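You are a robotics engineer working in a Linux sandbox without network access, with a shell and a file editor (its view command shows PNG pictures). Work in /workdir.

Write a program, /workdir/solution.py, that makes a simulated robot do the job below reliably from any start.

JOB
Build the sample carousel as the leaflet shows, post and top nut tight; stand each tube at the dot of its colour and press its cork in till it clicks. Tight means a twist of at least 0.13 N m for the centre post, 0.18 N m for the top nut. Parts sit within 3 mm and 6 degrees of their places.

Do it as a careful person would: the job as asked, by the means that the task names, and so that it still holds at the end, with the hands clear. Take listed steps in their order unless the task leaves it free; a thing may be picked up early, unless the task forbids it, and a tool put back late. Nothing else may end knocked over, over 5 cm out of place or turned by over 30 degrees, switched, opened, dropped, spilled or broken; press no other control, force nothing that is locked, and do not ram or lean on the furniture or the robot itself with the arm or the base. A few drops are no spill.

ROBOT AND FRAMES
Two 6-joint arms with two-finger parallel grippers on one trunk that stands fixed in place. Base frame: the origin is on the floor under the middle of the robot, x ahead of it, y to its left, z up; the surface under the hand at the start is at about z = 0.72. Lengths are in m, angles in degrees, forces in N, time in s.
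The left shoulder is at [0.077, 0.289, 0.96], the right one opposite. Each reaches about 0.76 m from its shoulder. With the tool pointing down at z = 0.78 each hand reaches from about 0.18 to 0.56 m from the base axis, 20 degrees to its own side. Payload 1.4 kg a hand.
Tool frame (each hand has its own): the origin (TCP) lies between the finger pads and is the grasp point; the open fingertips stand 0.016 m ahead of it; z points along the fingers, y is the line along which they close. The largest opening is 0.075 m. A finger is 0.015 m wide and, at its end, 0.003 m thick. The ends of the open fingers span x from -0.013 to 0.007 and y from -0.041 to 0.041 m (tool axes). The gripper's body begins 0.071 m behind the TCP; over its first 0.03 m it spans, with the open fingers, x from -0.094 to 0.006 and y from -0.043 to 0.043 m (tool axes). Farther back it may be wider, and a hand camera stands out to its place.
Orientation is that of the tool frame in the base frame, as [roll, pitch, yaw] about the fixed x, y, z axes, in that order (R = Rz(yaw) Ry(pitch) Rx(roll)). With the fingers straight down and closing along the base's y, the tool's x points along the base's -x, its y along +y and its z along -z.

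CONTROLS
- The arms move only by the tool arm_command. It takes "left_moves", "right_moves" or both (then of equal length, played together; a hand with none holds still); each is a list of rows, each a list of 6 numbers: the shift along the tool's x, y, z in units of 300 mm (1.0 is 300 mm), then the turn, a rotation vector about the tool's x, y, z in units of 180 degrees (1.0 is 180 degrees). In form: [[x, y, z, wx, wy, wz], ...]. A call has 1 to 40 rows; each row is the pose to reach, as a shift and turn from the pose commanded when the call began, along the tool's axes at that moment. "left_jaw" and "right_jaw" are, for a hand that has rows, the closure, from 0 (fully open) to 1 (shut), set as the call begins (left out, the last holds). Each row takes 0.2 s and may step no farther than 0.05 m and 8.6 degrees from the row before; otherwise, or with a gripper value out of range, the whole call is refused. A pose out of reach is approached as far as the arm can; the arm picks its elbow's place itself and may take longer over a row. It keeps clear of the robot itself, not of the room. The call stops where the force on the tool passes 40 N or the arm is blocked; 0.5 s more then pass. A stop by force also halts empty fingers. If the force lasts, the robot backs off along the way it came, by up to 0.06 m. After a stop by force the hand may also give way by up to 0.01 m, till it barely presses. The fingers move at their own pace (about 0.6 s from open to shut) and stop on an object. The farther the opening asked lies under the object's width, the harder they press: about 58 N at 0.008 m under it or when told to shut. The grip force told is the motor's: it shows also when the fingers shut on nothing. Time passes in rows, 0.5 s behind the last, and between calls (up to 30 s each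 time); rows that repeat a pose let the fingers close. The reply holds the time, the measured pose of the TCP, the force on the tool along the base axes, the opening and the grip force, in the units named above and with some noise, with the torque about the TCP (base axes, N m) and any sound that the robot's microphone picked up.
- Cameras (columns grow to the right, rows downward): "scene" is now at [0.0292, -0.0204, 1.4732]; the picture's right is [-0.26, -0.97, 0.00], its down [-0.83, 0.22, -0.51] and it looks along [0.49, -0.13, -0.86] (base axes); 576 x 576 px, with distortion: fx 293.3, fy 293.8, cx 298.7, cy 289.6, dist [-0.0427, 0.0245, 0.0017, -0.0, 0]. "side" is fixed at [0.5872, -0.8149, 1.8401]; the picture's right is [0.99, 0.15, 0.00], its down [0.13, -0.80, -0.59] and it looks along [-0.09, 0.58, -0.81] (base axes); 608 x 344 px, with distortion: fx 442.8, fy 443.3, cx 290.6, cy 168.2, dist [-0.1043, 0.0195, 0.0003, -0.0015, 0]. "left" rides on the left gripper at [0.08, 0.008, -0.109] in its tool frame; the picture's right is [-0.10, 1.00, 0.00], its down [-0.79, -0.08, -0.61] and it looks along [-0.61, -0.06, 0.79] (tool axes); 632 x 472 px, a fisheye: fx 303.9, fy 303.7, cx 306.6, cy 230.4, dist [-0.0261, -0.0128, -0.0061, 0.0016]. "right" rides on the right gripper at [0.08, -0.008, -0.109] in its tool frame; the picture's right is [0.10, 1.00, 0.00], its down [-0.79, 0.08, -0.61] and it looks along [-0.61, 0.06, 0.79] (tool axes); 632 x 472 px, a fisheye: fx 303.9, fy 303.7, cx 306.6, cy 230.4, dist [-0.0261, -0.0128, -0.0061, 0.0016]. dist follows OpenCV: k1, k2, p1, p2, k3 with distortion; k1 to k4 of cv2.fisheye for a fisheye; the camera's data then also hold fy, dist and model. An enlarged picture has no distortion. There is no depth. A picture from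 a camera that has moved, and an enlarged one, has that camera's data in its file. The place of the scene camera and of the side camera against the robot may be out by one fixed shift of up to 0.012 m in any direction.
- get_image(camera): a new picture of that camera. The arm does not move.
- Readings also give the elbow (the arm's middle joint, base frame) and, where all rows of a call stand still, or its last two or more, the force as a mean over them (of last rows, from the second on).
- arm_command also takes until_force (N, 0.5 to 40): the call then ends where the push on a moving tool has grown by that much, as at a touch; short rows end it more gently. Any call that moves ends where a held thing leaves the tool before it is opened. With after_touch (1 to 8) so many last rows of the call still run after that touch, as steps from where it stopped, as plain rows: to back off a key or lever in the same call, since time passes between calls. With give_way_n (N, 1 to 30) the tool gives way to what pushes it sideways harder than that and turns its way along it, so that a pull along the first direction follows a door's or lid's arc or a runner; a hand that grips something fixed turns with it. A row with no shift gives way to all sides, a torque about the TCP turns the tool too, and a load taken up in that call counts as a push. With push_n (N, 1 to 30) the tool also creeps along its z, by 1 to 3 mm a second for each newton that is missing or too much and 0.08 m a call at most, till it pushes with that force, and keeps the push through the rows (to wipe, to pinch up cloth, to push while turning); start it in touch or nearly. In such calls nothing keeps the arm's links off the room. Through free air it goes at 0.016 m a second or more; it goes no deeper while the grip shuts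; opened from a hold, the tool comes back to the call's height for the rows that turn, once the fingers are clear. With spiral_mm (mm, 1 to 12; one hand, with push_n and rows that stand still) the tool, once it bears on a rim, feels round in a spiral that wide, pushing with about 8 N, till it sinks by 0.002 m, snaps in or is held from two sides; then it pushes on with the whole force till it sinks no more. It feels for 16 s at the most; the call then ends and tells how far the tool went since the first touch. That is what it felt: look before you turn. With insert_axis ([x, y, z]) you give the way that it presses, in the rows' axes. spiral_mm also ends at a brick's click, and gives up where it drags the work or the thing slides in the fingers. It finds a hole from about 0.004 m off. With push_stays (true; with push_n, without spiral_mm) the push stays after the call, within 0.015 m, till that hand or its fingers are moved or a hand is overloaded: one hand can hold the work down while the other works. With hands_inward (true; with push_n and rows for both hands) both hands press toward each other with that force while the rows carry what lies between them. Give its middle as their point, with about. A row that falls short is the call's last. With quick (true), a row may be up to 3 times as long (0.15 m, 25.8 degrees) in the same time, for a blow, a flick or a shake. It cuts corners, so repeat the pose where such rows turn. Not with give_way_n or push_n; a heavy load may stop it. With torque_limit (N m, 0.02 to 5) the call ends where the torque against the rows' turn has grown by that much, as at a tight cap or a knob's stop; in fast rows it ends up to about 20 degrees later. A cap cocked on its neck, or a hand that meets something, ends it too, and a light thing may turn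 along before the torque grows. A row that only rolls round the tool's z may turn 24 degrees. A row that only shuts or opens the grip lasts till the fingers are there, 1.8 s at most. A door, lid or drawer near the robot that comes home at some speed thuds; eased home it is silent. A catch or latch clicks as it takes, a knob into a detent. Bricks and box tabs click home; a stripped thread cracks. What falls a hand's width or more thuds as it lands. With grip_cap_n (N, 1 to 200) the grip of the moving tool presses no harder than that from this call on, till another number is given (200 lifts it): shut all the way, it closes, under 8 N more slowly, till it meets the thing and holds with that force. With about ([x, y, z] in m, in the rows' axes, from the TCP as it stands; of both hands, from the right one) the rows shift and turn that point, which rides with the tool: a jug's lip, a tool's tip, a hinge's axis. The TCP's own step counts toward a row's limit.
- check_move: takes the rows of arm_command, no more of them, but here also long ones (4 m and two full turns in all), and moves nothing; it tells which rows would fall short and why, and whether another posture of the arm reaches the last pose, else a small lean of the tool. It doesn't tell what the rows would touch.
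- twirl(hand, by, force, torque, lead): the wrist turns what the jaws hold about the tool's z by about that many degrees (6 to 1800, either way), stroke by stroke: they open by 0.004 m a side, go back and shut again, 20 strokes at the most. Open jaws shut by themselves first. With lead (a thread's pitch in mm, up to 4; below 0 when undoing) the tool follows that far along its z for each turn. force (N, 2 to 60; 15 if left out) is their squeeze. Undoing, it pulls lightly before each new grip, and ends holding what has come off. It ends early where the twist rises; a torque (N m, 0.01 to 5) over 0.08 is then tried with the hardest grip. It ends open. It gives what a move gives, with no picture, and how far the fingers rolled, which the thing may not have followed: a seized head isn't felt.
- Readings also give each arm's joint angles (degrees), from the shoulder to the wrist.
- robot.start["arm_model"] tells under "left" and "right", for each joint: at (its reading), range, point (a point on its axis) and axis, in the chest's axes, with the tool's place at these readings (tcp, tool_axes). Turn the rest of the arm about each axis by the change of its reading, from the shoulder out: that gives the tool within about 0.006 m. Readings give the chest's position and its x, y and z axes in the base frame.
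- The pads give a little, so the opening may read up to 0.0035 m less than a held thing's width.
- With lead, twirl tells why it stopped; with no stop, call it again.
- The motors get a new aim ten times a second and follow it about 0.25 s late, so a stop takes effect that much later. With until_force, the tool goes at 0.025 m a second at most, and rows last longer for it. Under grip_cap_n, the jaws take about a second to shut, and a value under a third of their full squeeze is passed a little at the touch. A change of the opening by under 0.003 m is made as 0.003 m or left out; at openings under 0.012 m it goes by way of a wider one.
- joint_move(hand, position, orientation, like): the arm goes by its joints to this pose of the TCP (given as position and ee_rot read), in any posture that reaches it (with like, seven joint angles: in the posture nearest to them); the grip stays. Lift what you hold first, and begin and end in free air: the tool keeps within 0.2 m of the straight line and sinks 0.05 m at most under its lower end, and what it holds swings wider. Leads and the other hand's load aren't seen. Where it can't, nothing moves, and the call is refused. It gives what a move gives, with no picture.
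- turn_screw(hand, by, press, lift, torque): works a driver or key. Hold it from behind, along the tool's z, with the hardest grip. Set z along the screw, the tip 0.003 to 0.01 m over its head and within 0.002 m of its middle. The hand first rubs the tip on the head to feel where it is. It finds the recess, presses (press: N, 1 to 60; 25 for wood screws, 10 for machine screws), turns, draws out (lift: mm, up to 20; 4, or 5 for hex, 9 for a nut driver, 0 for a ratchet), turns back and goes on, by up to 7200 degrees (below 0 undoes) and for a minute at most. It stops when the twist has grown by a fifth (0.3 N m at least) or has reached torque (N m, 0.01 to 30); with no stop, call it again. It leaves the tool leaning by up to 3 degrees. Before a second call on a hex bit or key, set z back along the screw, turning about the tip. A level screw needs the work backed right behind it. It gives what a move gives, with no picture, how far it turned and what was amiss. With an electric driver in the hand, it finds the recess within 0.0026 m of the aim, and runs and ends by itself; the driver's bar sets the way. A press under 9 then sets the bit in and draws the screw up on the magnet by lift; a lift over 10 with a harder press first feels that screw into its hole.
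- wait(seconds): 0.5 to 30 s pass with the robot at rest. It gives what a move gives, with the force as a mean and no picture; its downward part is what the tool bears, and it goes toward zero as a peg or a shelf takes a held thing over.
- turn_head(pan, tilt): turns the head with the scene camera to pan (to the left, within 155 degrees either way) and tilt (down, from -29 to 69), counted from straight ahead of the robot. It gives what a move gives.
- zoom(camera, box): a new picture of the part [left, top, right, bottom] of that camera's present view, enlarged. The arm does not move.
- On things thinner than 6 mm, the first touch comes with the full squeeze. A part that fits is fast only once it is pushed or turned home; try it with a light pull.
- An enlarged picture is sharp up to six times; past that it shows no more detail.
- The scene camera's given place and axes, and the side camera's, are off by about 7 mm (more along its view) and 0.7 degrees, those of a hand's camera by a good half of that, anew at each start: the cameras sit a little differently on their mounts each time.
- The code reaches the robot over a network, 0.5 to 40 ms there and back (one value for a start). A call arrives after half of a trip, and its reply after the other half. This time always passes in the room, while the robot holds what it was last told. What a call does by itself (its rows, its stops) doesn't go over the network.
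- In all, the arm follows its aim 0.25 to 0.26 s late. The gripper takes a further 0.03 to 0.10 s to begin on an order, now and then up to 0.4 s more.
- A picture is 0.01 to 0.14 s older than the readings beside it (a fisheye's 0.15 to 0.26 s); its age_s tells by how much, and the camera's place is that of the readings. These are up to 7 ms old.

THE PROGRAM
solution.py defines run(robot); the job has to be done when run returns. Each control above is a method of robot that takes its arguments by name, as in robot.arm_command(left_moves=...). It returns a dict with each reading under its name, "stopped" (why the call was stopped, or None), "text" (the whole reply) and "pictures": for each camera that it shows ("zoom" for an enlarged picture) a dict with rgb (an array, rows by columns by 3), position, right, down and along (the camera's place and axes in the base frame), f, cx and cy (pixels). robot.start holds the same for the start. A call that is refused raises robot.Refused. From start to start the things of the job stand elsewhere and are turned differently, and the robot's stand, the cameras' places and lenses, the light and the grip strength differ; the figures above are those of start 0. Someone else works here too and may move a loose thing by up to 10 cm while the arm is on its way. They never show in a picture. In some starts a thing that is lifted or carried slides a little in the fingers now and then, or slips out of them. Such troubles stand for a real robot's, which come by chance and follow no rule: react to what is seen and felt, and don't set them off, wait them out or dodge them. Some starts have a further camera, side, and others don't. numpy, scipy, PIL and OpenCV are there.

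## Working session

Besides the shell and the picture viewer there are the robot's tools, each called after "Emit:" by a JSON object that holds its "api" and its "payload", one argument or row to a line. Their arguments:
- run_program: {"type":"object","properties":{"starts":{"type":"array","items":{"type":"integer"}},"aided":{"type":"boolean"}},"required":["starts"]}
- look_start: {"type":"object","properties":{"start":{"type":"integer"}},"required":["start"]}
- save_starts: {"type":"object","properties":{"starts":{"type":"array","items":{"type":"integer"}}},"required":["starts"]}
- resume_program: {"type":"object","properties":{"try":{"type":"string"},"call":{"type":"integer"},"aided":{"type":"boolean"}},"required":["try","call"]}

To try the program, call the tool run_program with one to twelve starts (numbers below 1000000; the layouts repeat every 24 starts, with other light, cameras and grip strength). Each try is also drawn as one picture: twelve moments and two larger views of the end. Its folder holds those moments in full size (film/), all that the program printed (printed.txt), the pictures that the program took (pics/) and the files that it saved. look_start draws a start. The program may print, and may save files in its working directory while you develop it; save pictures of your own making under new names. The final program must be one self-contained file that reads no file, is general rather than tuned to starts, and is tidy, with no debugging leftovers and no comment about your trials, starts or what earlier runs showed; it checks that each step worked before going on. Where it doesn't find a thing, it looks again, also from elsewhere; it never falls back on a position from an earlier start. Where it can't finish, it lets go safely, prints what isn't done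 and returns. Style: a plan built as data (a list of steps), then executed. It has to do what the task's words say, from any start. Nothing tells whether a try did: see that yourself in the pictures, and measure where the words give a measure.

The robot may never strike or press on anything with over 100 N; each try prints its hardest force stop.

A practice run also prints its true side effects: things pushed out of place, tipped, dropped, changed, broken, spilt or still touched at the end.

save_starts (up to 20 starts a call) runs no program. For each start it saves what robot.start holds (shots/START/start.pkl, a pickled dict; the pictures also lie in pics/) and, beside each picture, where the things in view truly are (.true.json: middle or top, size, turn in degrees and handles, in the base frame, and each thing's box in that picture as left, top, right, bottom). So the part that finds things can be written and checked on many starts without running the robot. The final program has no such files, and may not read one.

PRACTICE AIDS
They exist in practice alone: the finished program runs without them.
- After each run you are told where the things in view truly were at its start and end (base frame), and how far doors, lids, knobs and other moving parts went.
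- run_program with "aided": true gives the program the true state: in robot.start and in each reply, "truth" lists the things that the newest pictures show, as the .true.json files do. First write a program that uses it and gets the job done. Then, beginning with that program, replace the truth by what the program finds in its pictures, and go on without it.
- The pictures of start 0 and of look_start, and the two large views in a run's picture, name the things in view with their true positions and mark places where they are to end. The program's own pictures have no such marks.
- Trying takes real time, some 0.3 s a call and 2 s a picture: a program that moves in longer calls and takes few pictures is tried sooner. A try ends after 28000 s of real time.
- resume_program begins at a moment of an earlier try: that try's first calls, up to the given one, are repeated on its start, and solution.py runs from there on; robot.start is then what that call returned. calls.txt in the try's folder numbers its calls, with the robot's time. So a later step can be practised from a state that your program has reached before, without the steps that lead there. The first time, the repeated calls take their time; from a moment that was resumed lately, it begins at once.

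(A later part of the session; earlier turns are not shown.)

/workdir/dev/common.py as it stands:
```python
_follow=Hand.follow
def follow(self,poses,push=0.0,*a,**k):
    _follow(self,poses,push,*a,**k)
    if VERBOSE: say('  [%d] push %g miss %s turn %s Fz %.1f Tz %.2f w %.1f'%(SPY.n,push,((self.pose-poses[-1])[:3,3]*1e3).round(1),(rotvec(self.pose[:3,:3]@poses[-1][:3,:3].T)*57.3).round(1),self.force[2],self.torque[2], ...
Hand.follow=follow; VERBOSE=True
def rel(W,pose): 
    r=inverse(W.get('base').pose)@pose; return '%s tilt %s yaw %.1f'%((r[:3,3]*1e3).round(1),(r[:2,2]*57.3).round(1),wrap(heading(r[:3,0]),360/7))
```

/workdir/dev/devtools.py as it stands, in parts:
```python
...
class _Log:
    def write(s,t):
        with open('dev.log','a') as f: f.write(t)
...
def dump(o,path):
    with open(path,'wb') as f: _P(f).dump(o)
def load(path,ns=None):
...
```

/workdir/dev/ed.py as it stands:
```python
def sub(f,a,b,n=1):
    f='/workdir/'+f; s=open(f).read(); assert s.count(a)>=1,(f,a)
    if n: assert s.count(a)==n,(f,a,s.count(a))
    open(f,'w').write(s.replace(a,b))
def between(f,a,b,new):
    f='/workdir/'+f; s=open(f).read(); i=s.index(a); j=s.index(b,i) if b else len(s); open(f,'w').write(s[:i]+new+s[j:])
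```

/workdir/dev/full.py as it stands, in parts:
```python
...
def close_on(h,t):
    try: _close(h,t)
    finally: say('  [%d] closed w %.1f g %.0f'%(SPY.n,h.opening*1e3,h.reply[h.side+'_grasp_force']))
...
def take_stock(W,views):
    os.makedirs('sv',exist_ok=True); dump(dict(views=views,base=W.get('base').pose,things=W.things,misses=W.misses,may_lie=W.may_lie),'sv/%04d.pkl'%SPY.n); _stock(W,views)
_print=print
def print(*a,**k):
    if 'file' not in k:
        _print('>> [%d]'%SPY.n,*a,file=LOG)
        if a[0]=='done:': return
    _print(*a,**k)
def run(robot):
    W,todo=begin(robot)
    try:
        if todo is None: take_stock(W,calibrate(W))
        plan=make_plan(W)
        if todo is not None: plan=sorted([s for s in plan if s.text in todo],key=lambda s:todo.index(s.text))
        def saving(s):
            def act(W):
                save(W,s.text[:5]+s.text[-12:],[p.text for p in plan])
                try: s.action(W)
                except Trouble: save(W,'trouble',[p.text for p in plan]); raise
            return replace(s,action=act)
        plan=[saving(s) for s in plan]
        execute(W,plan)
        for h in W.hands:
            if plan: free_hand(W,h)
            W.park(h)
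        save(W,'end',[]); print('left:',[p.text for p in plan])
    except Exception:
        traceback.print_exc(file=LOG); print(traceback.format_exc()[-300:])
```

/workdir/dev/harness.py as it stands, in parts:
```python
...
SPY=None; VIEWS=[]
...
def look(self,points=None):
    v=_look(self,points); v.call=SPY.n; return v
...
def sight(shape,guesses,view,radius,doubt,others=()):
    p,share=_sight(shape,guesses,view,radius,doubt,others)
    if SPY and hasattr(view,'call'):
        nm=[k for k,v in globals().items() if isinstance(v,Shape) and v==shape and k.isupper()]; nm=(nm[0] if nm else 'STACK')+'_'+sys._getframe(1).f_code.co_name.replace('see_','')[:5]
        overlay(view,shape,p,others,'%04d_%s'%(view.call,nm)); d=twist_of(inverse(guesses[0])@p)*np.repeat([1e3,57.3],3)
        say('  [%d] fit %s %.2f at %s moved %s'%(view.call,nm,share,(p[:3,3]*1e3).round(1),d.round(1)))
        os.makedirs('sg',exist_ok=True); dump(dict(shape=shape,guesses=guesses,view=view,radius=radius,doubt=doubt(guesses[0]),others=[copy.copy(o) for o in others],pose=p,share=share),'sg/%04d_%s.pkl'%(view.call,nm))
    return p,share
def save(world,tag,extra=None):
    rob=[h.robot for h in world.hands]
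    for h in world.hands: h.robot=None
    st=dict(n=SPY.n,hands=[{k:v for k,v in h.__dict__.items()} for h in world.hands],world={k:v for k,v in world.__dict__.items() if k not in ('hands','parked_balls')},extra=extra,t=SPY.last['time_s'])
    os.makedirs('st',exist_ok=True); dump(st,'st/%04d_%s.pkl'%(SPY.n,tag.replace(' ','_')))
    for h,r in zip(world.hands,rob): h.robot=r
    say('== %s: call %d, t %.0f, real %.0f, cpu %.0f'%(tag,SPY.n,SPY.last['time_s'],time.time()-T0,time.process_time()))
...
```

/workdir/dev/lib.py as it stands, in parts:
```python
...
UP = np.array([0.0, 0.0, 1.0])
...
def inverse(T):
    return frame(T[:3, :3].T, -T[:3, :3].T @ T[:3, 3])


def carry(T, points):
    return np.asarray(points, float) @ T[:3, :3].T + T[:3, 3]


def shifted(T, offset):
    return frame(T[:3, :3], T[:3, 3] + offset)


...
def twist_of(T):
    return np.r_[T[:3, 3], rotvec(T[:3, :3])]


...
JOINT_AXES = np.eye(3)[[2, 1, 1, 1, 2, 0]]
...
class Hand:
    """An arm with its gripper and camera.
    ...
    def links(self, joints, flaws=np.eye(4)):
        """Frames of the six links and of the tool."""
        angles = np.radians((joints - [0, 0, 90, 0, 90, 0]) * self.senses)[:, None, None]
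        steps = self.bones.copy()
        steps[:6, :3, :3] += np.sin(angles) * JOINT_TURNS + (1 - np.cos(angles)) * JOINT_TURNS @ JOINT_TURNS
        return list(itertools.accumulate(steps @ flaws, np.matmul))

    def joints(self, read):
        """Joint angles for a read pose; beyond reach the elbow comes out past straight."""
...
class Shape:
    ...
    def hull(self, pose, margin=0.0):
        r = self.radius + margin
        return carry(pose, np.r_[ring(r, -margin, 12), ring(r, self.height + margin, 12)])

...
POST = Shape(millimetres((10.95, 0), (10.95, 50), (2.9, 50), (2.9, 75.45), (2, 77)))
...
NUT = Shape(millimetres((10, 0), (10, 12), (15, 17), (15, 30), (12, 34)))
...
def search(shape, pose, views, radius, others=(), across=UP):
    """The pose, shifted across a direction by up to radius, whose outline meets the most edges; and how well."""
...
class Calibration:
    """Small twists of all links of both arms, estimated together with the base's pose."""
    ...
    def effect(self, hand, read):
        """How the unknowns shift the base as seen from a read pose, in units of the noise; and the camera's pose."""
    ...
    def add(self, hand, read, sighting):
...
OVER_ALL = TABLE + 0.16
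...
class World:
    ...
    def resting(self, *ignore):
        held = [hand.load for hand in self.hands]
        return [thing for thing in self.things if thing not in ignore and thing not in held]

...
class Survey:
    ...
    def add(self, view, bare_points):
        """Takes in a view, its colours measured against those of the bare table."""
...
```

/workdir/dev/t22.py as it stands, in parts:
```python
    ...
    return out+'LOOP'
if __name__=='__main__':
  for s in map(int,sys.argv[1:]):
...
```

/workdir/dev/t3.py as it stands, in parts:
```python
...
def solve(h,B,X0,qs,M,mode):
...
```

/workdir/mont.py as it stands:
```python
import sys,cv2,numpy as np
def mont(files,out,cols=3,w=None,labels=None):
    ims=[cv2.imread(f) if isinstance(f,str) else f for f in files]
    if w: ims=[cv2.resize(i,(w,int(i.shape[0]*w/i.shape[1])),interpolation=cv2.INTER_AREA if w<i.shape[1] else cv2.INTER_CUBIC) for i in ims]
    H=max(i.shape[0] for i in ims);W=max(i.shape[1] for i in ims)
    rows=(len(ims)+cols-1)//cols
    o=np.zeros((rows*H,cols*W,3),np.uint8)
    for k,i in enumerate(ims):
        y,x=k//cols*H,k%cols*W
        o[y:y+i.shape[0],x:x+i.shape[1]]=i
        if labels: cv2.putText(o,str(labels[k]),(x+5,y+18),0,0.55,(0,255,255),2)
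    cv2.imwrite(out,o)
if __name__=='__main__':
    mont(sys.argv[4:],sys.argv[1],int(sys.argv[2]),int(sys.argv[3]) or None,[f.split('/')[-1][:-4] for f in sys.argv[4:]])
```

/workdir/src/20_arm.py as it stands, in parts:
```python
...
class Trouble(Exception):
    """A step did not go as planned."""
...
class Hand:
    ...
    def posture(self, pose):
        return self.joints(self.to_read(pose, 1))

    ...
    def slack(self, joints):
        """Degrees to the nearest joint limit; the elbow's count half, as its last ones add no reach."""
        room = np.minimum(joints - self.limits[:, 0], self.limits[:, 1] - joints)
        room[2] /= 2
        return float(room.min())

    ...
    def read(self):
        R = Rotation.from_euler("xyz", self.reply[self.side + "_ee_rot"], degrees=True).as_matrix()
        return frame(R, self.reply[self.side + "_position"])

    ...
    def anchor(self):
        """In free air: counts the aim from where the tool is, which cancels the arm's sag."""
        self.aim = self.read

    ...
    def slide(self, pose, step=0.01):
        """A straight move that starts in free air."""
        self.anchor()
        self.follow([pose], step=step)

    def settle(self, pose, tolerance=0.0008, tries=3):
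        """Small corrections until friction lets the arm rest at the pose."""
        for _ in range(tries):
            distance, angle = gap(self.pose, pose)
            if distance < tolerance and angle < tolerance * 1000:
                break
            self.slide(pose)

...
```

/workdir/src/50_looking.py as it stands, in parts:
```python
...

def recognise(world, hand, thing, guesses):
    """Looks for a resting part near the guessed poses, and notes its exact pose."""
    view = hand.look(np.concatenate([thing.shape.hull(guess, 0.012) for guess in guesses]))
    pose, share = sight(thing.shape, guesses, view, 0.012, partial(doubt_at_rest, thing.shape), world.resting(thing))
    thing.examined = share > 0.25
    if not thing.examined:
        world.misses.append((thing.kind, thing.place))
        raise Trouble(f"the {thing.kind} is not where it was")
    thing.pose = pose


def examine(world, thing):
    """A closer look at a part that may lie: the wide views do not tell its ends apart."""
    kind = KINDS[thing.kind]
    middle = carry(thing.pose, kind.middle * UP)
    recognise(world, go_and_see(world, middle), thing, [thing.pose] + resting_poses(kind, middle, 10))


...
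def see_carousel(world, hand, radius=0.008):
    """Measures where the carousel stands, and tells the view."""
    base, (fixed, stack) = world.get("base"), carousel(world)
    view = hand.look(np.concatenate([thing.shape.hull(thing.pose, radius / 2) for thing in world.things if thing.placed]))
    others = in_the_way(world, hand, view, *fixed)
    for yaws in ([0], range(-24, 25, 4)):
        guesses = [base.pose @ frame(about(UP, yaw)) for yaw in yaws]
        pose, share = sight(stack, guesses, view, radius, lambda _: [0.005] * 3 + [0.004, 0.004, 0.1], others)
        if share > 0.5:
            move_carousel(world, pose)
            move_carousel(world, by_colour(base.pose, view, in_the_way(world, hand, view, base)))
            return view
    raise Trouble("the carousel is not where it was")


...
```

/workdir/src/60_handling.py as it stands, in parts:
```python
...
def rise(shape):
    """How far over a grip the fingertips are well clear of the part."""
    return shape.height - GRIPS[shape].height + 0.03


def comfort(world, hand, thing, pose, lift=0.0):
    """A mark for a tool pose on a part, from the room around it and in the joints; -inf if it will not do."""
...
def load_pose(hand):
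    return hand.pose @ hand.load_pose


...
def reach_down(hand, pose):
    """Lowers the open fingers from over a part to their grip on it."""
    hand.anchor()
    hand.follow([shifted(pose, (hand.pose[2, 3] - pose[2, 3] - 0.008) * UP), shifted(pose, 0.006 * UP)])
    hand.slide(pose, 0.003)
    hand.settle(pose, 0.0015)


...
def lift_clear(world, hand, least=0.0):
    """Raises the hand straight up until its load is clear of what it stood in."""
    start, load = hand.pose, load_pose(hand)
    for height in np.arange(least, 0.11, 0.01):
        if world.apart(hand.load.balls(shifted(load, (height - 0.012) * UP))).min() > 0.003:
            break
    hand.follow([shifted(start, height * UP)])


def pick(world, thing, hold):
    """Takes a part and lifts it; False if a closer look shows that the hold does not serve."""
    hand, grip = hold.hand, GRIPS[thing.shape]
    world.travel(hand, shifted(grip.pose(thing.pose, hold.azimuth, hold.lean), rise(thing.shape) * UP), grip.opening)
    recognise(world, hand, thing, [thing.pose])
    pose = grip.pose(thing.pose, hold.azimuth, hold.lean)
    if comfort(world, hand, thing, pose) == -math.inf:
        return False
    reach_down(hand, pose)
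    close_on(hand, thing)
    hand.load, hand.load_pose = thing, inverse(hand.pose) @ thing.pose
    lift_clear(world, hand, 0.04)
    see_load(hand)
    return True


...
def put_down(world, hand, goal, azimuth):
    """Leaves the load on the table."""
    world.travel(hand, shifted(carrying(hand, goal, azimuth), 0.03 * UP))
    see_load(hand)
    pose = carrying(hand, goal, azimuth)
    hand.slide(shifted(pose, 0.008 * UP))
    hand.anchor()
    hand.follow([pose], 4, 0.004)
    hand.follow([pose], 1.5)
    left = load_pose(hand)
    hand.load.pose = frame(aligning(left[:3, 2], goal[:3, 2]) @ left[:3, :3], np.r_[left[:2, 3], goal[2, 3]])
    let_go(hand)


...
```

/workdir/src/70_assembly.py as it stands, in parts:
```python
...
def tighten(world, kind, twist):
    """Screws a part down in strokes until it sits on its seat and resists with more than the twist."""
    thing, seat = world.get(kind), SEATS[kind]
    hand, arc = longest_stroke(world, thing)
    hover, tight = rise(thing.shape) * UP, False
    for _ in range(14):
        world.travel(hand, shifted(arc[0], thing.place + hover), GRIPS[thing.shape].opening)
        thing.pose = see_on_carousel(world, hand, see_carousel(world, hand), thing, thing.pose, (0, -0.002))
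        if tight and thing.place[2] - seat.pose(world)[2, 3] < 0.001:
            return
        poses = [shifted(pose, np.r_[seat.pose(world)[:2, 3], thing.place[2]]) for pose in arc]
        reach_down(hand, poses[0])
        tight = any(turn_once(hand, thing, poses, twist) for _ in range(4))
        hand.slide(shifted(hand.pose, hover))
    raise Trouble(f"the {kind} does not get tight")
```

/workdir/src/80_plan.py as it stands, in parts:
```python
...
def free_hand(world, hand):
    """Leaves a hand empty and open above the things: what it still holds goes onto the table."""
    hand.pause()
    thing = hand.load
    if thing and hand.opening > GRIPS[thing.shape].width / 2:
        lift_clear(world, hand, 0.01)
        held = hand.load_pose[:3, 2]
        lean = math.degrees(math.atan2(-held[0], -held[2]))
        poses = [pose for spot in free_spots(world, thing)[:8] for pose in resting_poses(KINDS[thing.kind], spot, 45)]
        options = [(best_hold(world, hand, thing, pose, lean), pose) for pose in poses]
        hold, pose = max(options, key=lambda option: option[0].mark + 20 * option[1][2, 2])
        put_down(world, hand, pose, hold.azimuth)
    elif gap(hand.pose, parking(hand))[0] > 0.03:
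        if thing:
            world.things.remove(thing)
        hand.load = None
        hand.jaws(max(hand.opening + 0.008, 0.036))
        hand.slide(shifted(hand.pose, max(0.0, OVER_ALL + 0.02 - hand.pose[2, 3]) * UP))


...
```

```bash
cd /workdir; grep -v "  cal " runs/024_start27/dev.log | grep -A22 "== slide" | head -60 | cut -c1-200; grep -v "  cal " runs/024_start33/dev.log | grep -A30 "found" | head -34 | cut -c1-420
```

```text
== slidento the post: call 294, t 473, real 645, cpu 72
 [294] pick disc at [ 427 -319  720] axis [0. 0. 1.]: right lean 16 az 327 mark 18
  [296] moved right to [ 424 -319  777] off 3.1 mm 0.7 deg F [ 1.  0. -0.] w 33.3 cpu 0.0
  [297] fit DISC_recog -0.04 at [ 428.2 -314.   720.4] moved [ 3.8  3.7  0.2 -0.  -0.   0.2]
== trouble: call 297, t 479, real 652, cpu 73
>> [297] trouble with 'slide the disc onto the post': the disc is not where it was
 [297] free_hand left 0.0749
 [298] free_hand right 0.0333
  [301] push 0 miss [-2.2 -1.6 -2.2] turn [ 0.1 -0.  -0.3] Fz -0.4 Tz 0.07 w 41.2
 [301] look_again 
  [303] moved right to [ 220 -260  980] off 2.9 mm 0.4 deg F [ 1. -0.  0.] w 41.2 cpu 0.1
  [305] moved left to [ 270  220 1000] off 3.4 mm 0.4 deg F [-1.  1. -1.] w 74.9 cpu 0.0
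  [308] moved left to [ 360  220 1040] off 1.8 mm 0.4 deg F [-1.  0. -1.] w 74.9 cpu 0.0
  [311] moved left to [ 420  170 1040] off 1.6 mm 0.6 deg F [ 2. -0.  1.] w 74.9 cpu 0.0
  [314] moved left to [ 420   70 1050] off 2.7 mm 0.4 deg F [-0.  0.  0.] w 74.9 cpu 0.0
  [317] moved left to [ 310   40 1000] off 2.8 mm 0.6 deg F [ 1. -1.  0.] w 74.9 cpu 0.0
  [320] moved left to [220 260 980] off 3.0 mm 0.2 deg F [ 0. -0. -0.] w 74.9 cpu 0.0
  [322] moved right to [ 270 -220 1000] off 3.4 mm 0.5 deg F [-1. -0. -0.] w 75.0 cpu 0.0
  [325] moved right to [ 360 -220 1040] off 2.0 mm 0.1 deg F [-1. -0. -1.] w 75.0 cpu 0.0
  [328] moved right to [ 420 -170 1040] off 2.8 mm 0.7 deg F [-1. -1. -1.] w 75.0 cpu 0.0
  [331] moved right to [ 420  -70 1050] off 2.7 mm 0.8 deg F [-2. -2. -2.] w 75.0 cpu 0.0
  [334] moved right to [ 310  -40 1000] off 3.4 mm 0.6 deg F [1. 0. 0.] w 75.0 cpu 0.0
  [337] moved right to [425 -35 905] off 5.2 mm 0.2 deg F [-0. -0.  0.] w 75.0 cpu 0.0
--
== slidento the post: call 338, t 524, real 727, cpu 91
 [338] examine 
  [340] moved right to [ 322 -327  870] off 4.3 mm 0.3 deg F [1. 0. 0.] w 75.0 cpu 0.0
  [341] fit DISC_recog 0.82 at [ 365.3 -339.4  719.2] moved [-0.1  0.9 -1.  -0.   0.2  0.1]
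 [341] pick disc at [ 365 -339  719] axis [0.   0.01 1.  ]: right lean 16 az 322 mark 17
  [343] moved right to [ 363 -339  776] off 5.2 mm 0.8 deg F [-1.  0.  1.] w 31.9 cpu 0.0
  [344] fit DISC_recog 0.82 at [ 363.6 -339.   716.8] moved [-1.3  1.2 -2.4 -0.1  0.2  0.1]
  [345] push 0 miss [ 0.5 -0.9  1.5] turn [-0.3  0.2  0.1] Fz 1.2 Tz 0.02 w 31.9
  [346] push 0 miss [-0.5 -1.8 -0.8] turn [-0.3  0.2 -0.1] Fz 0.0 Tz 0.03 w 31.9
  [347] push 0 miss [ 0.2 -0.5 -1.1] turn [ 0.  -0.1 -0. ] Fz -0.5 Tz 0.02 w 31.9
  [348] closed w 22.4 g 37
  [349] push 0 miss [-3.1  0.1 -5.1] turn [ 0.4  0.7 -0.1] Fz -1.2 Tz -0.06 w 22.4
  [351] fit DISC_load 0.72 at [ 359.4 -338.4  750.9] moved [-1.1  0.4 -0.4 -0.   0.   0.2]
  [353] moved right to [465 -16 864] off 4.0 mm 0.6 deg F [-1. -1. -1.] w 22.4 cpu 0.0
  [354] fit DISC_load 0.63 at [464.6 -17.  844.8] moved [-0.   0.4  0.3  0.3 -0.3  0.2]
  [355] fit STACK_carou 0.87 at [464.8 -15.  719. ] moved [ 1.1 -0.4 -0.3  0.  -0.1  0.2]
  [356] push 0 miss [ 1.6 -0.3  2.2] turn [-0.  -0.   0.1] Fz -0.6 Tz -0.02 w 22.4
 [356] work_in catch 0.0270 az 219
  [357] push 0 miss [-0.1 -0.5 -1.9] turn [-0.3  0.3  0.2] Fz -1.3 Tz 0.01 w 22.4
  [358] push 2 miss [-0.7 -1.  -6.3] turn [-0.2  0.5  0. ] Fz -0.9 Tz 0.00 w 22.4
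  [359] push 3 miss [-1.  -0.8 -1.7] turn [-0.4  0.7  0.1] Fz 3.2 Tz -0.02 w 22.4
  [361] fit STACK_carou 0.83 at [463.9 -16.  717.6] moved [ 0.8  1.  -1.4  0.1  0.1 -0.1]
  [361] fit DISC_on_ca 0.69 at [463.1 -16.8 787.6] moved [-1.   0.1 -0.4 -0.2  0.   0.1]
  found dis 66 [ 361 -120], cor 62 [230  63], cor 61 [282 270], cor 60 [234 139], cor 59 [271 323], cor 59 [194 289], cor 58 [227 228], cor 54 [193 -95], nut 53 [323  25], pos 40 [453  36] lying, blu 26 [400 312], pin 26 [344 337], ora 25 [270 585], red 22 [399 413], gre 18 [399 362], pur 15 [331 515], yel 12 [343 388]
== make und the base: call 84, t 109, real 196, cpu 33
 [84] pick cork at [234 139 721] axis [ 0.01 -0.01  1.  ]: left lean -8 az 297 mark 13
  [86] moved right to [ 220 -260  980] off 3.2 mm 0.4 deg F [1. 0. 0.] w 75.0 cpu 0.0
  [88] moved left to [235 138 782] off 1.9 mm 0.6 deg F [0. 0. 1.] w 41.0 cpu 0.1
  [89] fit CORK_recog 0.87 at [233.4 138.7 721.1] moved [-1.   0.2  0.2 -0.  -0.   0. ]
  [90] push 0 miss [0.1 1.1 1.4] turn [ 0.1 -0.1 -0. ] Fz 1.4 Tz 0.03 w 41.0
  [91] push 0 miss [-0.6  1.5  1. ] turn [ 0.2  0.1 -0. ] Fz 1.1 Tz 0.00 w 41.0
  [92] push 0 miss [-0.3 -0.2 -1.3] turn [ 0.3 -0.  -0. ] Fz 1.5 Tz 0.00 w 41.0
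  [93] closed w 28.6 g 38
  [94] push 0 miss [-0.7  1.  -2.4] turn [0.2 0.2 0. ] Fz -1.7 Tz 0.02 w 28.6
  [96] fit CORK_load 0.66 at [233.3 139.9 759.6] moved [ 0.2 -0.3  0.6 -0.2 -0.2  0. ]
 [96] put_down at [227 462 720] axis [0. 0. 1.] az -50
  [98] moved left to [227 461 772] off 1.3 mm 0.3 deg F [-0. -0.  0.] w 28.6 cpu 0.1
  [99] fit CORK_load 0.69 at [228.3 461.4 750.6] moved [-0.   0.   0.1 -0.  -0.  -0. ]
  [100] push 0 miss [ 0.3 -1.6 -0.3] turn [-0.2 -0.2 -0.1] Fz 1.2 Tz -0.02 w 28.6
  [101] push 4 miss [-2.4 -2.6  0.5] turn [-0.6  0.2  0.2] Fz 7.2 Tz 0.00 w 28.6
  [102] push 1.5 miss [-2.4 -2.3  1.2] turn [-0.5  0.3  0.2] Fz 3.7 Tz 0.00 w 28.6
 [102] let_go 
  [104] push 0 miss [-1.5 -0.  -4. ] turn [-0.1  0.3  0. ] Fz -0.9 Tz -0.01 w 40.6
>> [104] done: make room around the base
== stand base's stud: call 104, t 165, real 252, cpu 43
 [104] examine 
  [107] moved left to [396  41 875] off 5.9 mm 0.5 deg F [-0.  0.  0.] w 74.6 cpu 0.2
  [108] fit POST_recog 0.64 at [452.6  38.4 731.2] moved [-0.3 -1.8 -1.4 -2.   0.   0. ]
 [108] pick post at [453  38 731] axis [-0.75 -0.66  0.  ]: right lean -44 az 180 mark 11
  [110] moved left to [220 260 980] off 3.6 mm 0.1 deg F [ 0. -0.  0.] w 74.6 cpu 0.0
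  [112] moved right to [418   8 805] off 2.8 mm 0.1 deg F [-1. -1.  0.] w 32.7 cpu 0.0
  [113] fit POST_recog 0.61 at [446.8  34.1 723.4] moved [ 7.9 -0.6  7.2 -0.5  0.1  0. ]
== trouble: call 113, t 185, real 274, cpu 46
>> [113] trouble with 'stand the post on the base's stud': no grip takes the post toward its place
--
  found dis 66 [ 362 -120], cor 64 [230  63], cor 60 [282 270], cor 57 [227 228], cor 55 [193 -95], cor 52 [271 323], cor 50 [194 289], nut 50 [323  24], cor 47 [229 464], pos 37 [453  36] lying, blu 25 [399 311], pin 25 [343 336], pur 23 [332 517], ora 21 [272 588], red 19 [398 412], gre 13 [399 362], yel 12 [343 387]
== stand base's stud: call 156, t 245, real 372, cpu 77
```

```bash
cd /workdir; grep "  cal " runs/024_start33/dev.log | cut -c1-150; grep -B12 -A3 "!!" runs/024_start27/dev.log | head -60 | cut -c1-220; python3 mont.py v/a.png 3 420 runs/024_start33/ov/0108* runs/024_start33/ov/0113* runs/024_start27/ov/0297*
```

```text
  cal left [ 68.  20.  97.  75. 128.  59.] pred [ 1.5 25.4 -2.8  1.4 -0.1  0.9] miss 0.0
  cal left [ 21. -23. 142.  33.  77. -72.] pred [-5.8  0.3  4.8 -0.9  2.7  0.3] miss 0.5
  cal left [  2. -23. 130.  48.  70.   7.] pred [-2.2 -6.  -1.6 -0.1  0.4  0.3] miss 0.7
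  cal left [ 64. -37. 144.  45. 123.  48.] pred [-0.8  3.6  0.9  0.3 -0.   0.1] miss 1.9
  cal left [ 29.   1. 100.  68.  98.  89.] pred [-2.2  0.9 -1.2 -0.2  0.2  0.2] miss 2.6
  cal left [ 32.   2. 100.  66.  91. -46.] pred [-1.2  1.7  0.1  0.   0.1 -0.2] miss 2.8
  cal left [ 46. -15. 135.  40. 115. 102.] pred [-1.2  0.8  0.3  0.1  0.2 -0. ] miss 3.1
  cal left [  9.  -8. 108.  71.  91.   6.] pred [-0.  -2.2 -1.5 -0.2 -0.1  0. ] miss 3.5
  cal left [38. 18. 79. 75. 94. 35.] pred [-0.   2.4 -1.   0.1  0.  -0.2] miss 3.8
  cal right [49. 40. 63. 59. 81. 24.] pred [-16.2 -22.4  16.2  -3.3   0.6   0. ] miss 3.7
  cal right [ 43.   1. 122.  20.  68. -75.] pred [ 4.  -1.1  2.6 -0.2 -0.  -0.5] miss 3.7
  cal right [ 67.  -0. 121.  21. 108.  76.] pred [-0.4  2.7  1.6  0.6  0.  -0.5] miss 3.7
  cal right [ 76.   7. 114.  24. 113. -15.] pred [-0.5 -3.7  3.2 -0.4  0.1  0. ] miss 3.8
  cal right [ 83.  26.  86.  47. 125.  12.] pred [-1.3  0.7  2.6 -0.1 -0.2  0. ] miss 3.8
  cal right [ 54.  28.  69.  62.  81. -71.] pred [-1.6  0.9  0.8 -0.1 -0.1  0. ] miss 3.8
  cal right [ 35.   7. 113.  24.  64.  17.] pred [-1.2  0.4 -1.6  0.2 -0.  -0.2] miss 3.8
  cal right [  9.  -7. 103.  75.  89.   9.] pred [  6.4   0.4 -11.2   0.9  -1.    0.3] miss 10.2
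  cal right [ 6.  1. 88. 70. 91.  6.] pred [ 0.2  3.2 -7.3  0.7 -0.8 -0.1] miss 10.8
  cal right [ 13.  20.  64.  78.  85. -16.] pred [ 2.3 -0.4 -2.9  0.4 -0.6  0.1] miss 9.8
  cal right [37. 18. 77. 78. 93. 38.] pred [ 1.4 -3.6  1.1 -0.2 -0.5  0.1] miss 10.0
  [152] push 0 miss [-0.9 -0.8 -6.3] turn [-0.1  0.1 -0. ] Fz -1.9 Tz 0.02 w 21.3
  [153] push 2 miss [-1.7  0.1 -2.8] turn [-0.2  0.1 -0.1] Fz 2.3 Tz 0.02 w 21.3
  [154] push 3 miss [-1.8  0.1  1.4] turn [-0.1 -0.1 -0.2] Fz 3.2 Tz -0.01 w 21.3
  [156] fit STACK_carou 0.88 at [464.8 -13.1 718.4] moved [ 1.7  0.5 -2.1 -0.   0.1  0. ]
  [156] fit POST_on_ca 0.60 at [464.8 -12.8 741.5] moved [ 0.1 -0.2 -0.8  0.2 -0.2  0. ]
  [157] push 0 miss [0.1 1.  1.3] turn [-0.2 -0.1 -0.3] Fz -0.5 Tz 0.06 w 21.3
 [157] let_go 
  [159] push 0 miss [5.9 4.2 6.4] turn [ 1.4 -2.   0.1] Fz -1.0 Tz -0.02 w 33.3
  [163] fit STACK_carou 0.86 at [471.1  -8.5 722.7] moved [-6.1 -4.7  4.3  0.1 -0.1  0.1]
  [163] fit POST_on_ca 0.55 at [471.1  -8.3 746. ] moved [-0.  -0.   0.2 -0.2  0.3  0. ]
>> [163] done: stand the post on the base's stud
== tightten the post: call 163, t 240, real 348, cpu 53
  [164 arm_command] !! {'stopped': 'stopped in row 2 (right hand): the force on the tool passed its limit at 40 N (the readings are from after the stop); the commanded pose is now the measured one', 'stopped in row 2 (ri
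== trouble: call 164, t 242, real 350, cpu 53
>> [164] trouble with 'tighten the post': the right hand: stopped in row 2 (right hand): the force on the tool passed its limit at 40 N (the readings are from after the stop); the commanded pose is now the measured one
 [164] free_hand left 0.0329
 [165] free_hand right 0.0333
  [168 arm_command] !! {'right hand out of reach, approached as far as the arm can': "row 3 (row 3: the arm can't take that pose from this posture; short by 0.011 m and 0.0 degrees)"}
  [168] push 0 miss [  1.9   0.8 -67.8] turn [ 0.2 -0.3  0. ] Fz -5.9 Tz 0.03 w 41.2
 [168] look_again 
  [174] moved right to [ 220 -260  980] off 1.4 mm 0.3 deg F [-0. -0.  0.] w 41.2 cpu 1.0
```

View /workdir/v/a.png

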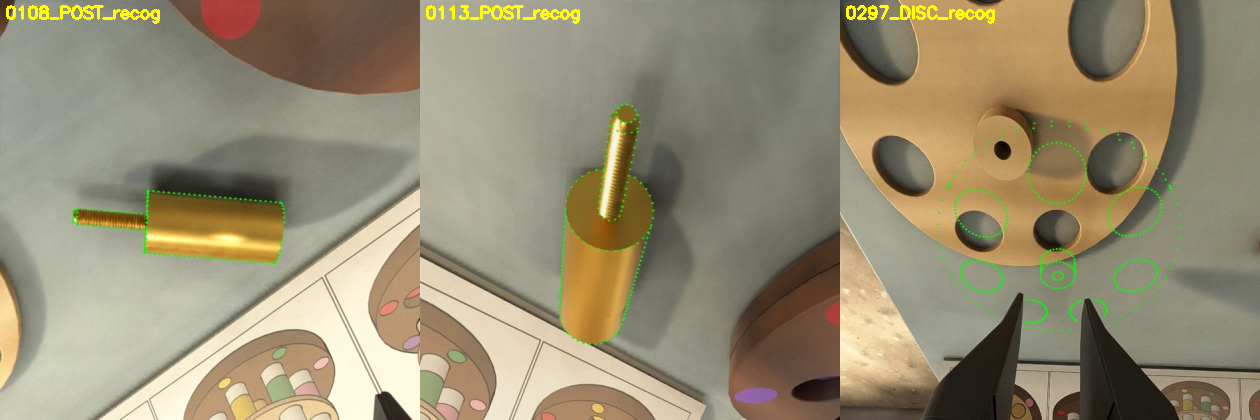

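```bash
cd /workdir/dev; for d in ../runs/024_*; do echo $d; grep "  cal " $d/dev.log | awk '{print $2, $NF}' | tr '\n' ' '; echo; done; cat > t25.py <<'E'
from devtools import *; from lib import *
from scipy.optimize import least_squares
sets=[]
for f in sorted(glob.glob('/workdir/runs/*/log.pkl')):
    try: b=load(f)
    except Exception as e: continue
    if not isinstance(b,dict) or 'sight' not in b or 'base' not in b or 'start' not in b: continue
    sets.append((f.split('/')[3],dict(start={k:v for k,v in b['start'].items()},base=b['base'],sight=b['sight'])))
    print(sets[-1][0],len(b['sight']),end='; ')
dump(sets,'calsets.pkl')
E
python3 t25.py
```

```text
../runs/024_start24
left 0.1 left 0.7 left 0.9 left 1.6 left 1.6 left 2.1 left 2.2 left 5.9 left 5.3 left 5.1 left 4.7 left 5.0 right 5.0 right 5.0 right 5.0 right 5.0 right 5.0 right 5.0 right 5.0 right 5.0 right 5.0 right 5.0 right 5.0 
../runs/024_start27
left 0.1 left 0.1 left 0.6 left 0.8 left 0.8 left 0.9 left 2.0 left 2.6 left 2.5 left 3.6 left 3.4 left 3.9 right 3.9 right 4.0 right 4.0 right 4.0 right 4.0 right 4.0 right 4.0 right 5.7 right 5.8 right 5.6 right 5.9 
../runs/024_start33
left 0.0 left 0.5 left 0.7 left 1.9 left 2.6 left 2.8 left 3.1 left 3.5 left 3.8 right 3.7 right 3.7 right 3.7 right 3.8 right 3.8 right 3.8 right 3.8 right 10.2 right 10.8 right 9.8 right 10.0 
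../runs/024_start39
left 0.1 left 0.4 left 1.3 left 1.8 left 1.9 left 1.5 left 2.2 left 5.7 left 5.8 left 5.8 left 5.4 left 5.7 right 5.7 right 5.7 right 5.7 right 5.7 right 5.7 right 5.7 right 5.7 right 5.8 right 5.8 right 5.8 right 5.8 right 5.9 
008_start0 16; 008_start1 16; 008_start11 16; 008_start2 16; 008_start3 16; 008_start4 16; 008_start5 16; 008_start6 16; 008_start7 16; 008_start8 16; 008_start9 16; 010_start15 24; 012_start13 23; 012_start18 23; 
```

```bash
cd /workdir/dev; cat > t26.py <<'E'
from devtools import *; from lib import *
from scipy.optimize import least_squares
sets=load('calsets.pkl')
def torques(h,j,com):
    L=h.links(j); p=carry(L[-1],com)
    out=[]
    for i,(T,ax) in enumerate(zip(L,JOINT_AXES)):
        t=np.cross(p-T[:3,3],-9.81*UP)@(T[:3,:3]@ax)
        out.append(t)
    return np.array(out)
def run(name,b,extra,com=(-.044,0,-.12),show=False):
    class R: start=b['start']
    H={k:Hand(R,k) for k in ('left','right')}
    S=[(H[s],r,seen) for s,r,seen in b['sight'] if H[s].joints(r)[2]>40]
    cal=Calibration(list(H.values()),b['base'])
    for h,r,seen in S: cal.add(h,r,seen)
    rows=[];miss=[]
    for h,r,seen in S:
        A,cam=cal.effect(h,r); m=twist_of(inverse(cam@seen)@cal.base)/cal.NOISE
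        j=h.joints(r); tq=torques(h,j,com); first=42*(h.side=='right')
        col=lambda i:A[:,first+6*i+3:first+6*i+6]@JOINT_AXES[i]
        E=[]
        for kind,i,sig in extra:
            v=col(i)*(np.tanh(tq[i]/.02) if kind=='b' else tq[i])*math.radians(sig)
            E+= [v*(h.side=='left'),v*(h.side=='right')]
        rows.append(np.c_[A*cal.DOUBT,np.array(E).reshape(-1,6).T]); miss.append(m+A@cal.state)
    A=np.concatenate(rows); m=np.concatenate(miss); C=A@A.T+np.eye(len(m))
    x=A.T@np.linalg.solve(C,m); ev=m@np.linalg.solve(C,m)+np.linalg.slogdet(C)[1]
    res=(m-A@x).reshape(-1,6)
    if show: print(name,(x[90:]*np.repeat([e[2] for e in extra],2)).round(2),np.linalg.norm(res,axis=1).max().round(1))
    return ev
if __name__=='__main__':
  for extra in ([],[('b',3,.5)],[('b',4,.5)],[('b',5,.5)],[('c',3,.5)],[('c',4,.5)],[('c',1,.1)],[('c',2,.2)],[('b',1,.5)],[('b',3,.5),('b',4,.5),('b',5,.5)]):
    print(extra,np.array([run(n,b,extra) for n,b in sets]).round())
  for n,b in sets: run(n,b,[('b',3,.5),('b',4,.5),('b',5,.5),('c',3,.5),('c',2,.2)],show=True)
E
python3 t26.py
```

```text
[] [ 308.  282.  319.  232.  317.  308. 2655.  240.  302.  307.  237.  543.  441.  463.]
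[('b', 3, 0.5)] [ 311.  283.  322.  232.  316.  314. 2655.  243.  295.  310.  239.  480.  445.  463.]
[('b', 4, 0.5)] [ 283.  277.  300.  240.  326.  311. 2597.  248.  303.  306.  240.  536.  450.  469.]
[('b', 5, 0.5)] [ 308.  282.  319.  232.  317.  308. 2655.  240.  302.  307.  237.  543.  441.  463.]
[('c', 3, 0.5)] [ 310.  286.  323.  236.  319.  310. 2007.  241.  305.  307.  239.  496.  437.  448.]
[('c', 4, 0.5)] [ 271.  266.  290.  235.  319.  299. 2623.  242.  297.  308.  236.  546.  442.  457.]
[('c', 1, 0.1)] [ 307.  284.  322.  234.  310.  309. 2485.  239.  305.  307.  238.  508.  422.  424.]
[('c', 2, 0.2)] [ 307.  284.  321.  233.  317.  307. 2367.  240.  303.  306.  238.  507.  437.  448.]
[('b', 1, 0.5)] [ 308.  283.  319.  232.  317.  308. 2655.  240.  302.  307.  237.  543.  441.  464.]
[('b', 3, 0.5), ('b', 4, 0.5), ('b', 5, 0.5)] [ 288.  277.  304.  241.  326.  316. 2597.  252.  297.  308.  242.  472.  454.  469.]
008_start0 [-0.12  0.04 -0.12 -0.27 -0.   -0.    0.12 -0.2  -0.01 -0.06] 2.9
008_start1 [ 0.13  0.01 -0.15 -0.1  -0.    0.   -0.18  0.14  0.    0.03] 2.4
008_start11 [ 0.21  0.03 -0.18 -0.21  0.    0.    0.16  0.04  0.04 -0.01] 3.2
008_start2 [-0.07  0.   -0.03  0.03 -0.   -0.   -0.06  0.04  0.01 -0.  ] 1.9
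008_start3 [ 0.2   0.2   0.02 -0.02 -0.   -0.   -0.36 -0.17 -0.07 -0.03] 4.3
008_start4 [ 0.03  0.12 -0.11 -0.01 -0.   -0.   -0.15 -0.05 -0.09  0.03] 3.9
008_start5 [-0.48  0.12 -0.58  0.06 -0.   -0.    5.21 -0.07  0.98 -0.04] 22.9
008_start6 [ 0.11  0.08  0.05  0.02  0.   -0.    0.06 -0.28 -0.   -0.01] 1.4
008_start7 [ 0.22  0.02 -0.01 -0.13  0.   -0.    0.01  0.01 -0.05  0.01] 2.1
008_start8 [-0.05  0.11 -0.06 -0.14 -0.   -0.   -0.36 -0.09 -0.07 -0.1 ] 3.5
008_start9 [ 0.09  0.09 -0.28 -0.06 -0.    0.    0.14 -0.07  0.01 -0.01] 2.0
010_start15 [ 0.39  0.2   0.15  0.05 -0.   -0.    0.18  0.15  0.22 -0.03] 4.9
012_start13 [ 0.06  0.01  0.03  0.03 -0.    0.    0.37 -0.02  0.04 -0.03] 4.6
012_start18 [ 0.05  0.11  0.05 -0.04 -0.   -0.    0.4   0.05  0.25 -0.07] 4.4
```

```bash
cd /workdir; python3 - <<'E'
import sys; sys.path.insert(0,'dev')
from ed import *
f='src/20_arm.py'
sub(f,'''    def settle(self''','''    def rise(self, height):
        """Straight up by a height, or as far as the arm reaches."""
        poses = [shifted(self.pose, z * UP) for z in np.linspace(0, height, 12)]
        reached = [pose for pose in poses if self.slack(self.posture(pose)) > 2]
        if reached:
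            self.slide(reached[-1])

    def settle(self''')
f='src/60_handling.py'
for g in ('src/60_handling.py','src/70_assembly.py','dev/t22.py','dev/t23.py'):
    s=open(g).read(); import re; s=re.sub(r'(?<![\w.])rise\(','headroom(',s); open(g,'w').write(s)
sub(f,'(lift or headroom(thing.shape))','max(lift, headroom(thing.shape))')
sub(f,'''    hand.slide(shifted(hand.pose, headroom(thing.shape) * UP))''','''    hand.rise(headroom(thing.shape))''')
sub(f,'''    start, load = hand.pose, load_pose(hand)
''','''    load = load_pose(hand)
''')
sub(f,'''    hand.follow([shifted(start, height * UP)])''','''    hand.rise(height)''')
sub(f,'''    recognise(world, hand, thing, [thing.pose])
    pose = grip.pose(thing.pose, hold.azimuth, hold.lean)
    if comfort(world, hand, thing, pose) == -math.inf:
        return False
    reach_down(hand, pose)
    close_on(hand, thing)
    hand.load, hand.load_pose = thing, inverse(hand.pose) @ thing.pose
''','''    seen = recognise(world, hand, thing, [thing.pose])
    if comfort(world, hand, thing, grip.pose(thing.pose, hold.azimuth, hold.lean)) == -math.inf:
        return False
    reach_down(hand, grip.pose(seen, hold.azimuth, hold.lean))
    close_on(hand, thing)
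    hand.load, hand.load_pose = thing, inverse(hand.pose) @ seen
''')
sub(f,'''    hand.slide(shifted(pose, 0.008 * UP))
    hand.anchor()
    hand.follow([pose], 4, 0.004)
    hand.follow([pose], 1.5)
''','''    hand.slide(shifted(pose, 0.01 * UP))
    hand.anchor()
    hand.follow([pose], 4.5, 0.004)
    hand.follow([shifted(pose, (hand.pose[2, 3] - pose[2, 3]) * UP)], 1)
''')
f='src/50_looking.py'
between(f,'def recognise','def examine','''def recognise(world, hand, thing, guesses):
    """Looks for a resting part near the guessed poses. Notes where it is, and tells its pose as this hand sees it."""
    for radius in (0.012, 0.025):
        view = hand.look(np.concatenate([thing.shape.hull(guess, radius) for guess in guesses]))
        pose, share = sight(thing.shape, guesses, view, radius, partial(doubt_at_rest, thing.shape), world.resting(thing))
        thing.examined = share > 0.25
        if thing.examined:
            like = max(guesses, key=lambda guess: guess[:3, 2] @ pose[:3, 2])
            thing.pose = shifted(pose, (like[2, 3] - pose[2, 3]) * UP)
            return pose
    world.misses.append((thing.kind, thing.place))
    raise Trouble(f"the {thing.kind} is not where it was")


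''')
sub(f,'''    for yaws in ([0], range(-24, 25, 4)):''','''    for yaws, reach in (([0], radius), (range(-24, 25, 4), radius), (range(-24, 25, 6), 2.5 * radius)):''')
sub(f,'''sight(stack, guesses, view, radius, ''','''sight(stack, guesses, view, reach, ''')
sub('src/70_assembly.py','''        hand.slide(shifted(hand.pose, hover))''','''        hand.rise(hover[2])''')
sub('src/80_plan.py','''hand.slide(shifted(hand.pose, max(0.0, OVER_ALL + 0.02 - hand.pose[2, 3]) * UP))''','''hand.rise(max(0.0, OVER_ALL - hand.pose[2, 3]))''')
sub('dev/full.py',"dump(dict(views=views,","dump(dict(cal=[(h.side,r,s) for h,r,s in CAL.sightings] if 'CAL' in globals() else None,start=SPY.start,views=views,")
sub('dev/full.py',"save(W,'end',[]); print('left:',[p.text for p in plan])","save(W,'end',[]); print('left:',len(plan))")
sub('dev/full.py',"""        if a[0]=='done:': return
    _print(*a,**k)""","""        if a[0]=='done:': return
        SAID.append(0)
        if len(SAID)>5 and a[0]!='left:': return
        a=[str(x)[-110:] for x in a]
    _print(*a,**k)
SAID=[]""")
sub('dev/full.py',"print(traceback.format_exc()[-300:])","print('left:','crash',traceback.format_exc())")
E
python3 build.py dev/harness.py dev/common.py dev/full.py; grep -n "" runs/024_start24/dev.log | grep -A75 "== stande at its dot: call 500" | cut -d: -f2- | cut -c1-150 | grep -v "push\|moved [lr]" | head -40;  grep "^==" runs/024_start39/dev.log | head -12; ls runs/024_start39/st
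```

```text
== stande at its dot: call 500, t 881, real 1251, cpu 62
 [500] pick blue tube at [643 -40 722] axis [0.01 0.   1.  ]: right lean 48 az 2 mark 11
  [505] fit TUBE_recog 0.39 at [642.2 -38.4 722.3] moved [-1.   1.1  0.7  0.  -0.   0. ]
  [511] closed w 24.1 g 28
  [514] fit TUBE_load 0.60 at [639.2 -38.3 766. ] moved [-0.1 -0.3  1.6 -1.2 -1.5 -0. ]
 [514] put_down at [ 275 -320  720] axis [0. 0. 1.] az -80
  [517] fit TUBE_load 0.45 at [ 278.1 -318.3  755.7] moved [ 0.   0.1  0.2  0.1 -0.4  0. ]
 [520] let_go 
 [522] pick blue tube at [ 271 -319  720] axis [ 0. -0.  1.]: right lean 16 az 42 mark 15
  [525] fit TUBE_recog 0.64 at [ 270.5 -317.4  720.2] moved [-1.2 -0.7  0.2 -0.2 -0.6 -0. ]
  [528] closed w 24.1 g 28
  [531] fit TUBE_load 0.69 at [ 268.6 -316.2  758.9] moved [-0.9  0.7  0.6  0.7  0.6  0. ]
  [534] fit TUBE_load 0.70 at [ 512.1 -149.6  823.3] moved [ 0.1 -0.  -0.2 -0.   0.   0. ]
  [535] fit STACK_carou 0.89 at [ 458.  -140.6  719.9] moved [-1.4  0.5  2.2 -0.1  0.2  0.1]
 [536] work_in catch 0.0666 az 286
 [538] work_in catch 0.0100 az 286
  [543] fit STACK_carou 0.69 at [ 458.  -141.5  719.7] moved [-0.9  0.  -0.2 -0.2  0.  -0.5]
  [543] fit TUBE_on_ca 0.46 at [ 508.6 -150.7  729.9] moved [ 0.1  0.   0.5 -0.  -0.3  0. ]
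 [544] let_go 
  [548] fit STACK_carou 0.30 at [ 459.3 -142.   720. ] moved [-0.5 -1.3  0.4  0.2  0.1 -0. ]
  [548] fit STACK_carou 0.35 at [ 458.8 -137.7  721. ] moved [ 3.8  0.7  1.3  0.  -0.1 28.4]
== trouble: call 548, t 948, real 1343, cpu 68
>> [548] trouble with 'stand the blue tube at its dot': the carousel is not where it was
 [548] free_hand left 0.0359
 [549] free_hand right 0.0361
 [552] look_again 
  [589] fit STACK_carou 0.26 at [ 464.2 -138.1  723.3] moved [ 3.5 -6.3  3.5 -0.1 -0.1  0.2]
  [589] fit STACK_carou 0.30 at [ 465.3 -142.9  723. ] moved [ 1.9 -7.1  3.3  0.   0.1 20.6]
>> [589] trouble with 'stand the blue tube at its dot': the carousel is not where it was
 [589] free_hand left 0.0750
 [590] free_hand right 0.0750
 [593] look_again 
== make und the base: call 89, t 113, real 196, cpu 34
== stand base's stud: call 89, t 113, real 197, cpu 35
== tightten the post: call 117, t 169, real 255, cpu 37
== slidento the post: call 214, t 359, real 484, cpu 39
== set t on the post: call 239, t 389, real 533, cpu 42
== tight the top nut: call 263, t 415, real 574, cpu 44
== stande at its dot: call 477, t 813, real 1174, cpu 50
== trouble: call 499, t 841, real 1220, cpu 53
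== stande at its dot: call 547, t 896, real 1326, cpu 81
== trouble: call 578, t 954, real 1396, cpu 84
0089_make_und_the_base.pkl
0089_stand_base's_stud.pkl
0117_tightten_the_post.pkl
0214_slidento_the_post.pkl
0239_set_t_on_the_post.pkl
0263_tight_the_top_nut.pkl
0477_stande_at_its_dot.pkl
0499_trouble.pkl
0547_stande_at_its_dot.pkl
0578_trouble.pkl
```

```bash
cd /workdir; python3 - <<'E'
import re,glob
for d in sorted(glob.glob('runs/024_start*')):
    L=open(d+'/dev.log').read().split('== ')
    for sec in L:
        if sec.startswith('tight'):
            print(d[-2:],sec.split('\n')[0])
            out=''
            for l in sec.split('\n'):
                if 'turn_once' in l: out+=' |'
                m=re.search(r'push 12 .*Fz (\S+) Tz (\S+)',l)
                if m: out+=' %d'%round(float(m[2])*100)
                m=re.search(r'fit (STACK|POST|NUT)\S* (\S+) at \[(.*?)\] moved \[(.*)\]',l)
                if m: out+=' <%s z%s yaw%s>'%(m[1][0],m[3].split()[2],m[4].split()[5]) if m[1]=='STACK' else ' <z%s>'%m[3].split()[2]
            print('   ',out[-420:])
E
```

```text
24 tightten the post: call 152, t 238, real 333, cpu 46
     <S z721. yaw-0.1> <z744.7> | 1 5 7 6 1 7 9 8 | -1 7 7 3 3 8 0 7 | 1 7 3 3 8 3 6 4 | 4 2 7 4 4 10 4 2 <S z721.3 yaw-0.2> <z743.1> | -2 6 5 4 5 2 7 3 | 1 7 15 18 34 31 <S z721. yaw-1.5> <z741.8>
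24 tight the top nut: call 286, t 473, real 640, cpu 53
     <S z720.7 yaw-0.> <z814.7> | -6 4 3 5 4 3 10 7 | -3 4 6 4 4 4 10 5 | -3 6 9 2 7 7 7 4 | 1 6 2 9 7 3 8 6 <S z720.7 yaw0.> <z812.6> | -9 8 3 7 11 4 5 2 | 2 8 9 1 7 7 6 8 | -4 3 8 10 7 3 5 5 | -2 5 5 3 9 3 3 6 <S z720.8 yaw-0.3> <z810.5> | 0 4 8 1 7 8 6 5 | 1 7 5 4 2 4 2 2 | 6 5 5 6 4 10 20 48 | -3 59 42 <S z721.5 yaw0.3> <S z721. yaw36.8> <z809.2>
27 tightten the post: call 163, t 240, real 348, cpu 53
    
27 tightten the post: call 209, t 290, real 423, cpu 70
     <S z720.4 yaw0.> <z743.4> | -2 4 3 3 4 1 6 7 | -1 9 3 0 7 6 5 4 | 2 4 7 3 5 4 7 7 | -7 2 4 5 4 6 6 8 <S z720.8 yaw0.6> <z741.9> | 7 3 4 2 7 4 8 6 | -5 3 21 39 36 <S z720.5 yaw-1.3> <z740.6>
27 tight the top nut: call 390, t 599, real 833, cpu 98
     <S z721.8 yaw0.> <z815.7> | -1 6 3 0 9 4 5 | -1 4 8 5 7 9 11 | 0 6 5 6 6 6 2 | -6 11 7 6 5 6 5 <S z721.7 yaw-0.1> <z813.9> | 1 5 8 8 8 11 8 | 4 7 2 7 5 8 7 | 2 7 2 2 7 5 4 | -3 4 3 6 5 7 9 <S z721.7 yaw-0.> <z812.> | 4 5 8 7 8 4 6 | 3 8 9 4 10 6 6 | 6 7 6 8 3 7 10 | -1 6 3 6 9 10 11 <S z720.7 yaw-0.4> <z808.8> | -10 44 45 <S z721. yaw-1.5> <z809.1>
39 tightten the post: call 117, t 169, real 255, cpu 37
     <S z720.8 yaw-0.2> <z744.1> | -3 3 7 7 3 2 | 5 3 2 8 7 4 | -3 3 4 9 4 -1 | -2 4 4 6 -1 9 <S z721.5 yaw0.2> <z743.3> | -3 1 4 3 11 1 | 4 2 7 8 8 6 | 3 4 1 6 -1 4 | -3 22 31 27 <S z721.2 yaw-1.3> <z741.7>
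39 tight the top nut: call 263, t 415, real 574, cpu 44
     <z815.3> | 6 1 4 8 5 9 | -4 3 7 2 7 6 | -3 8 11 6 6 9 | 6 6 6 6 5 6 <S z721.7 yaw-0.3> <z814.2> | 0 4 7 5 0 9 | 1 8 0 6 8 11 | 2 4 10 3 2 4 | 4 9 8 4 1 4 <S z721.7 yaw-0.3> <z812.7> | 4 9 10 7 2 7 | 3 9 6 5 4 4 | -1 7 5 4 3 2 | -3 7 6 9 8 7 <S z721. yaw-0.2> <z810.3> | 0 5 9 6 8 11 | 0 6 3 5 4 10 | -2 5 5 1 6 4 | 6 9 10 5 7 1 <S z721. yaw-0.3> <z809.1> | -5 8 5 27 47 49 <S z720.9 yaw-0.9> <S z721.5 yaw20.2> <z808.3>
```

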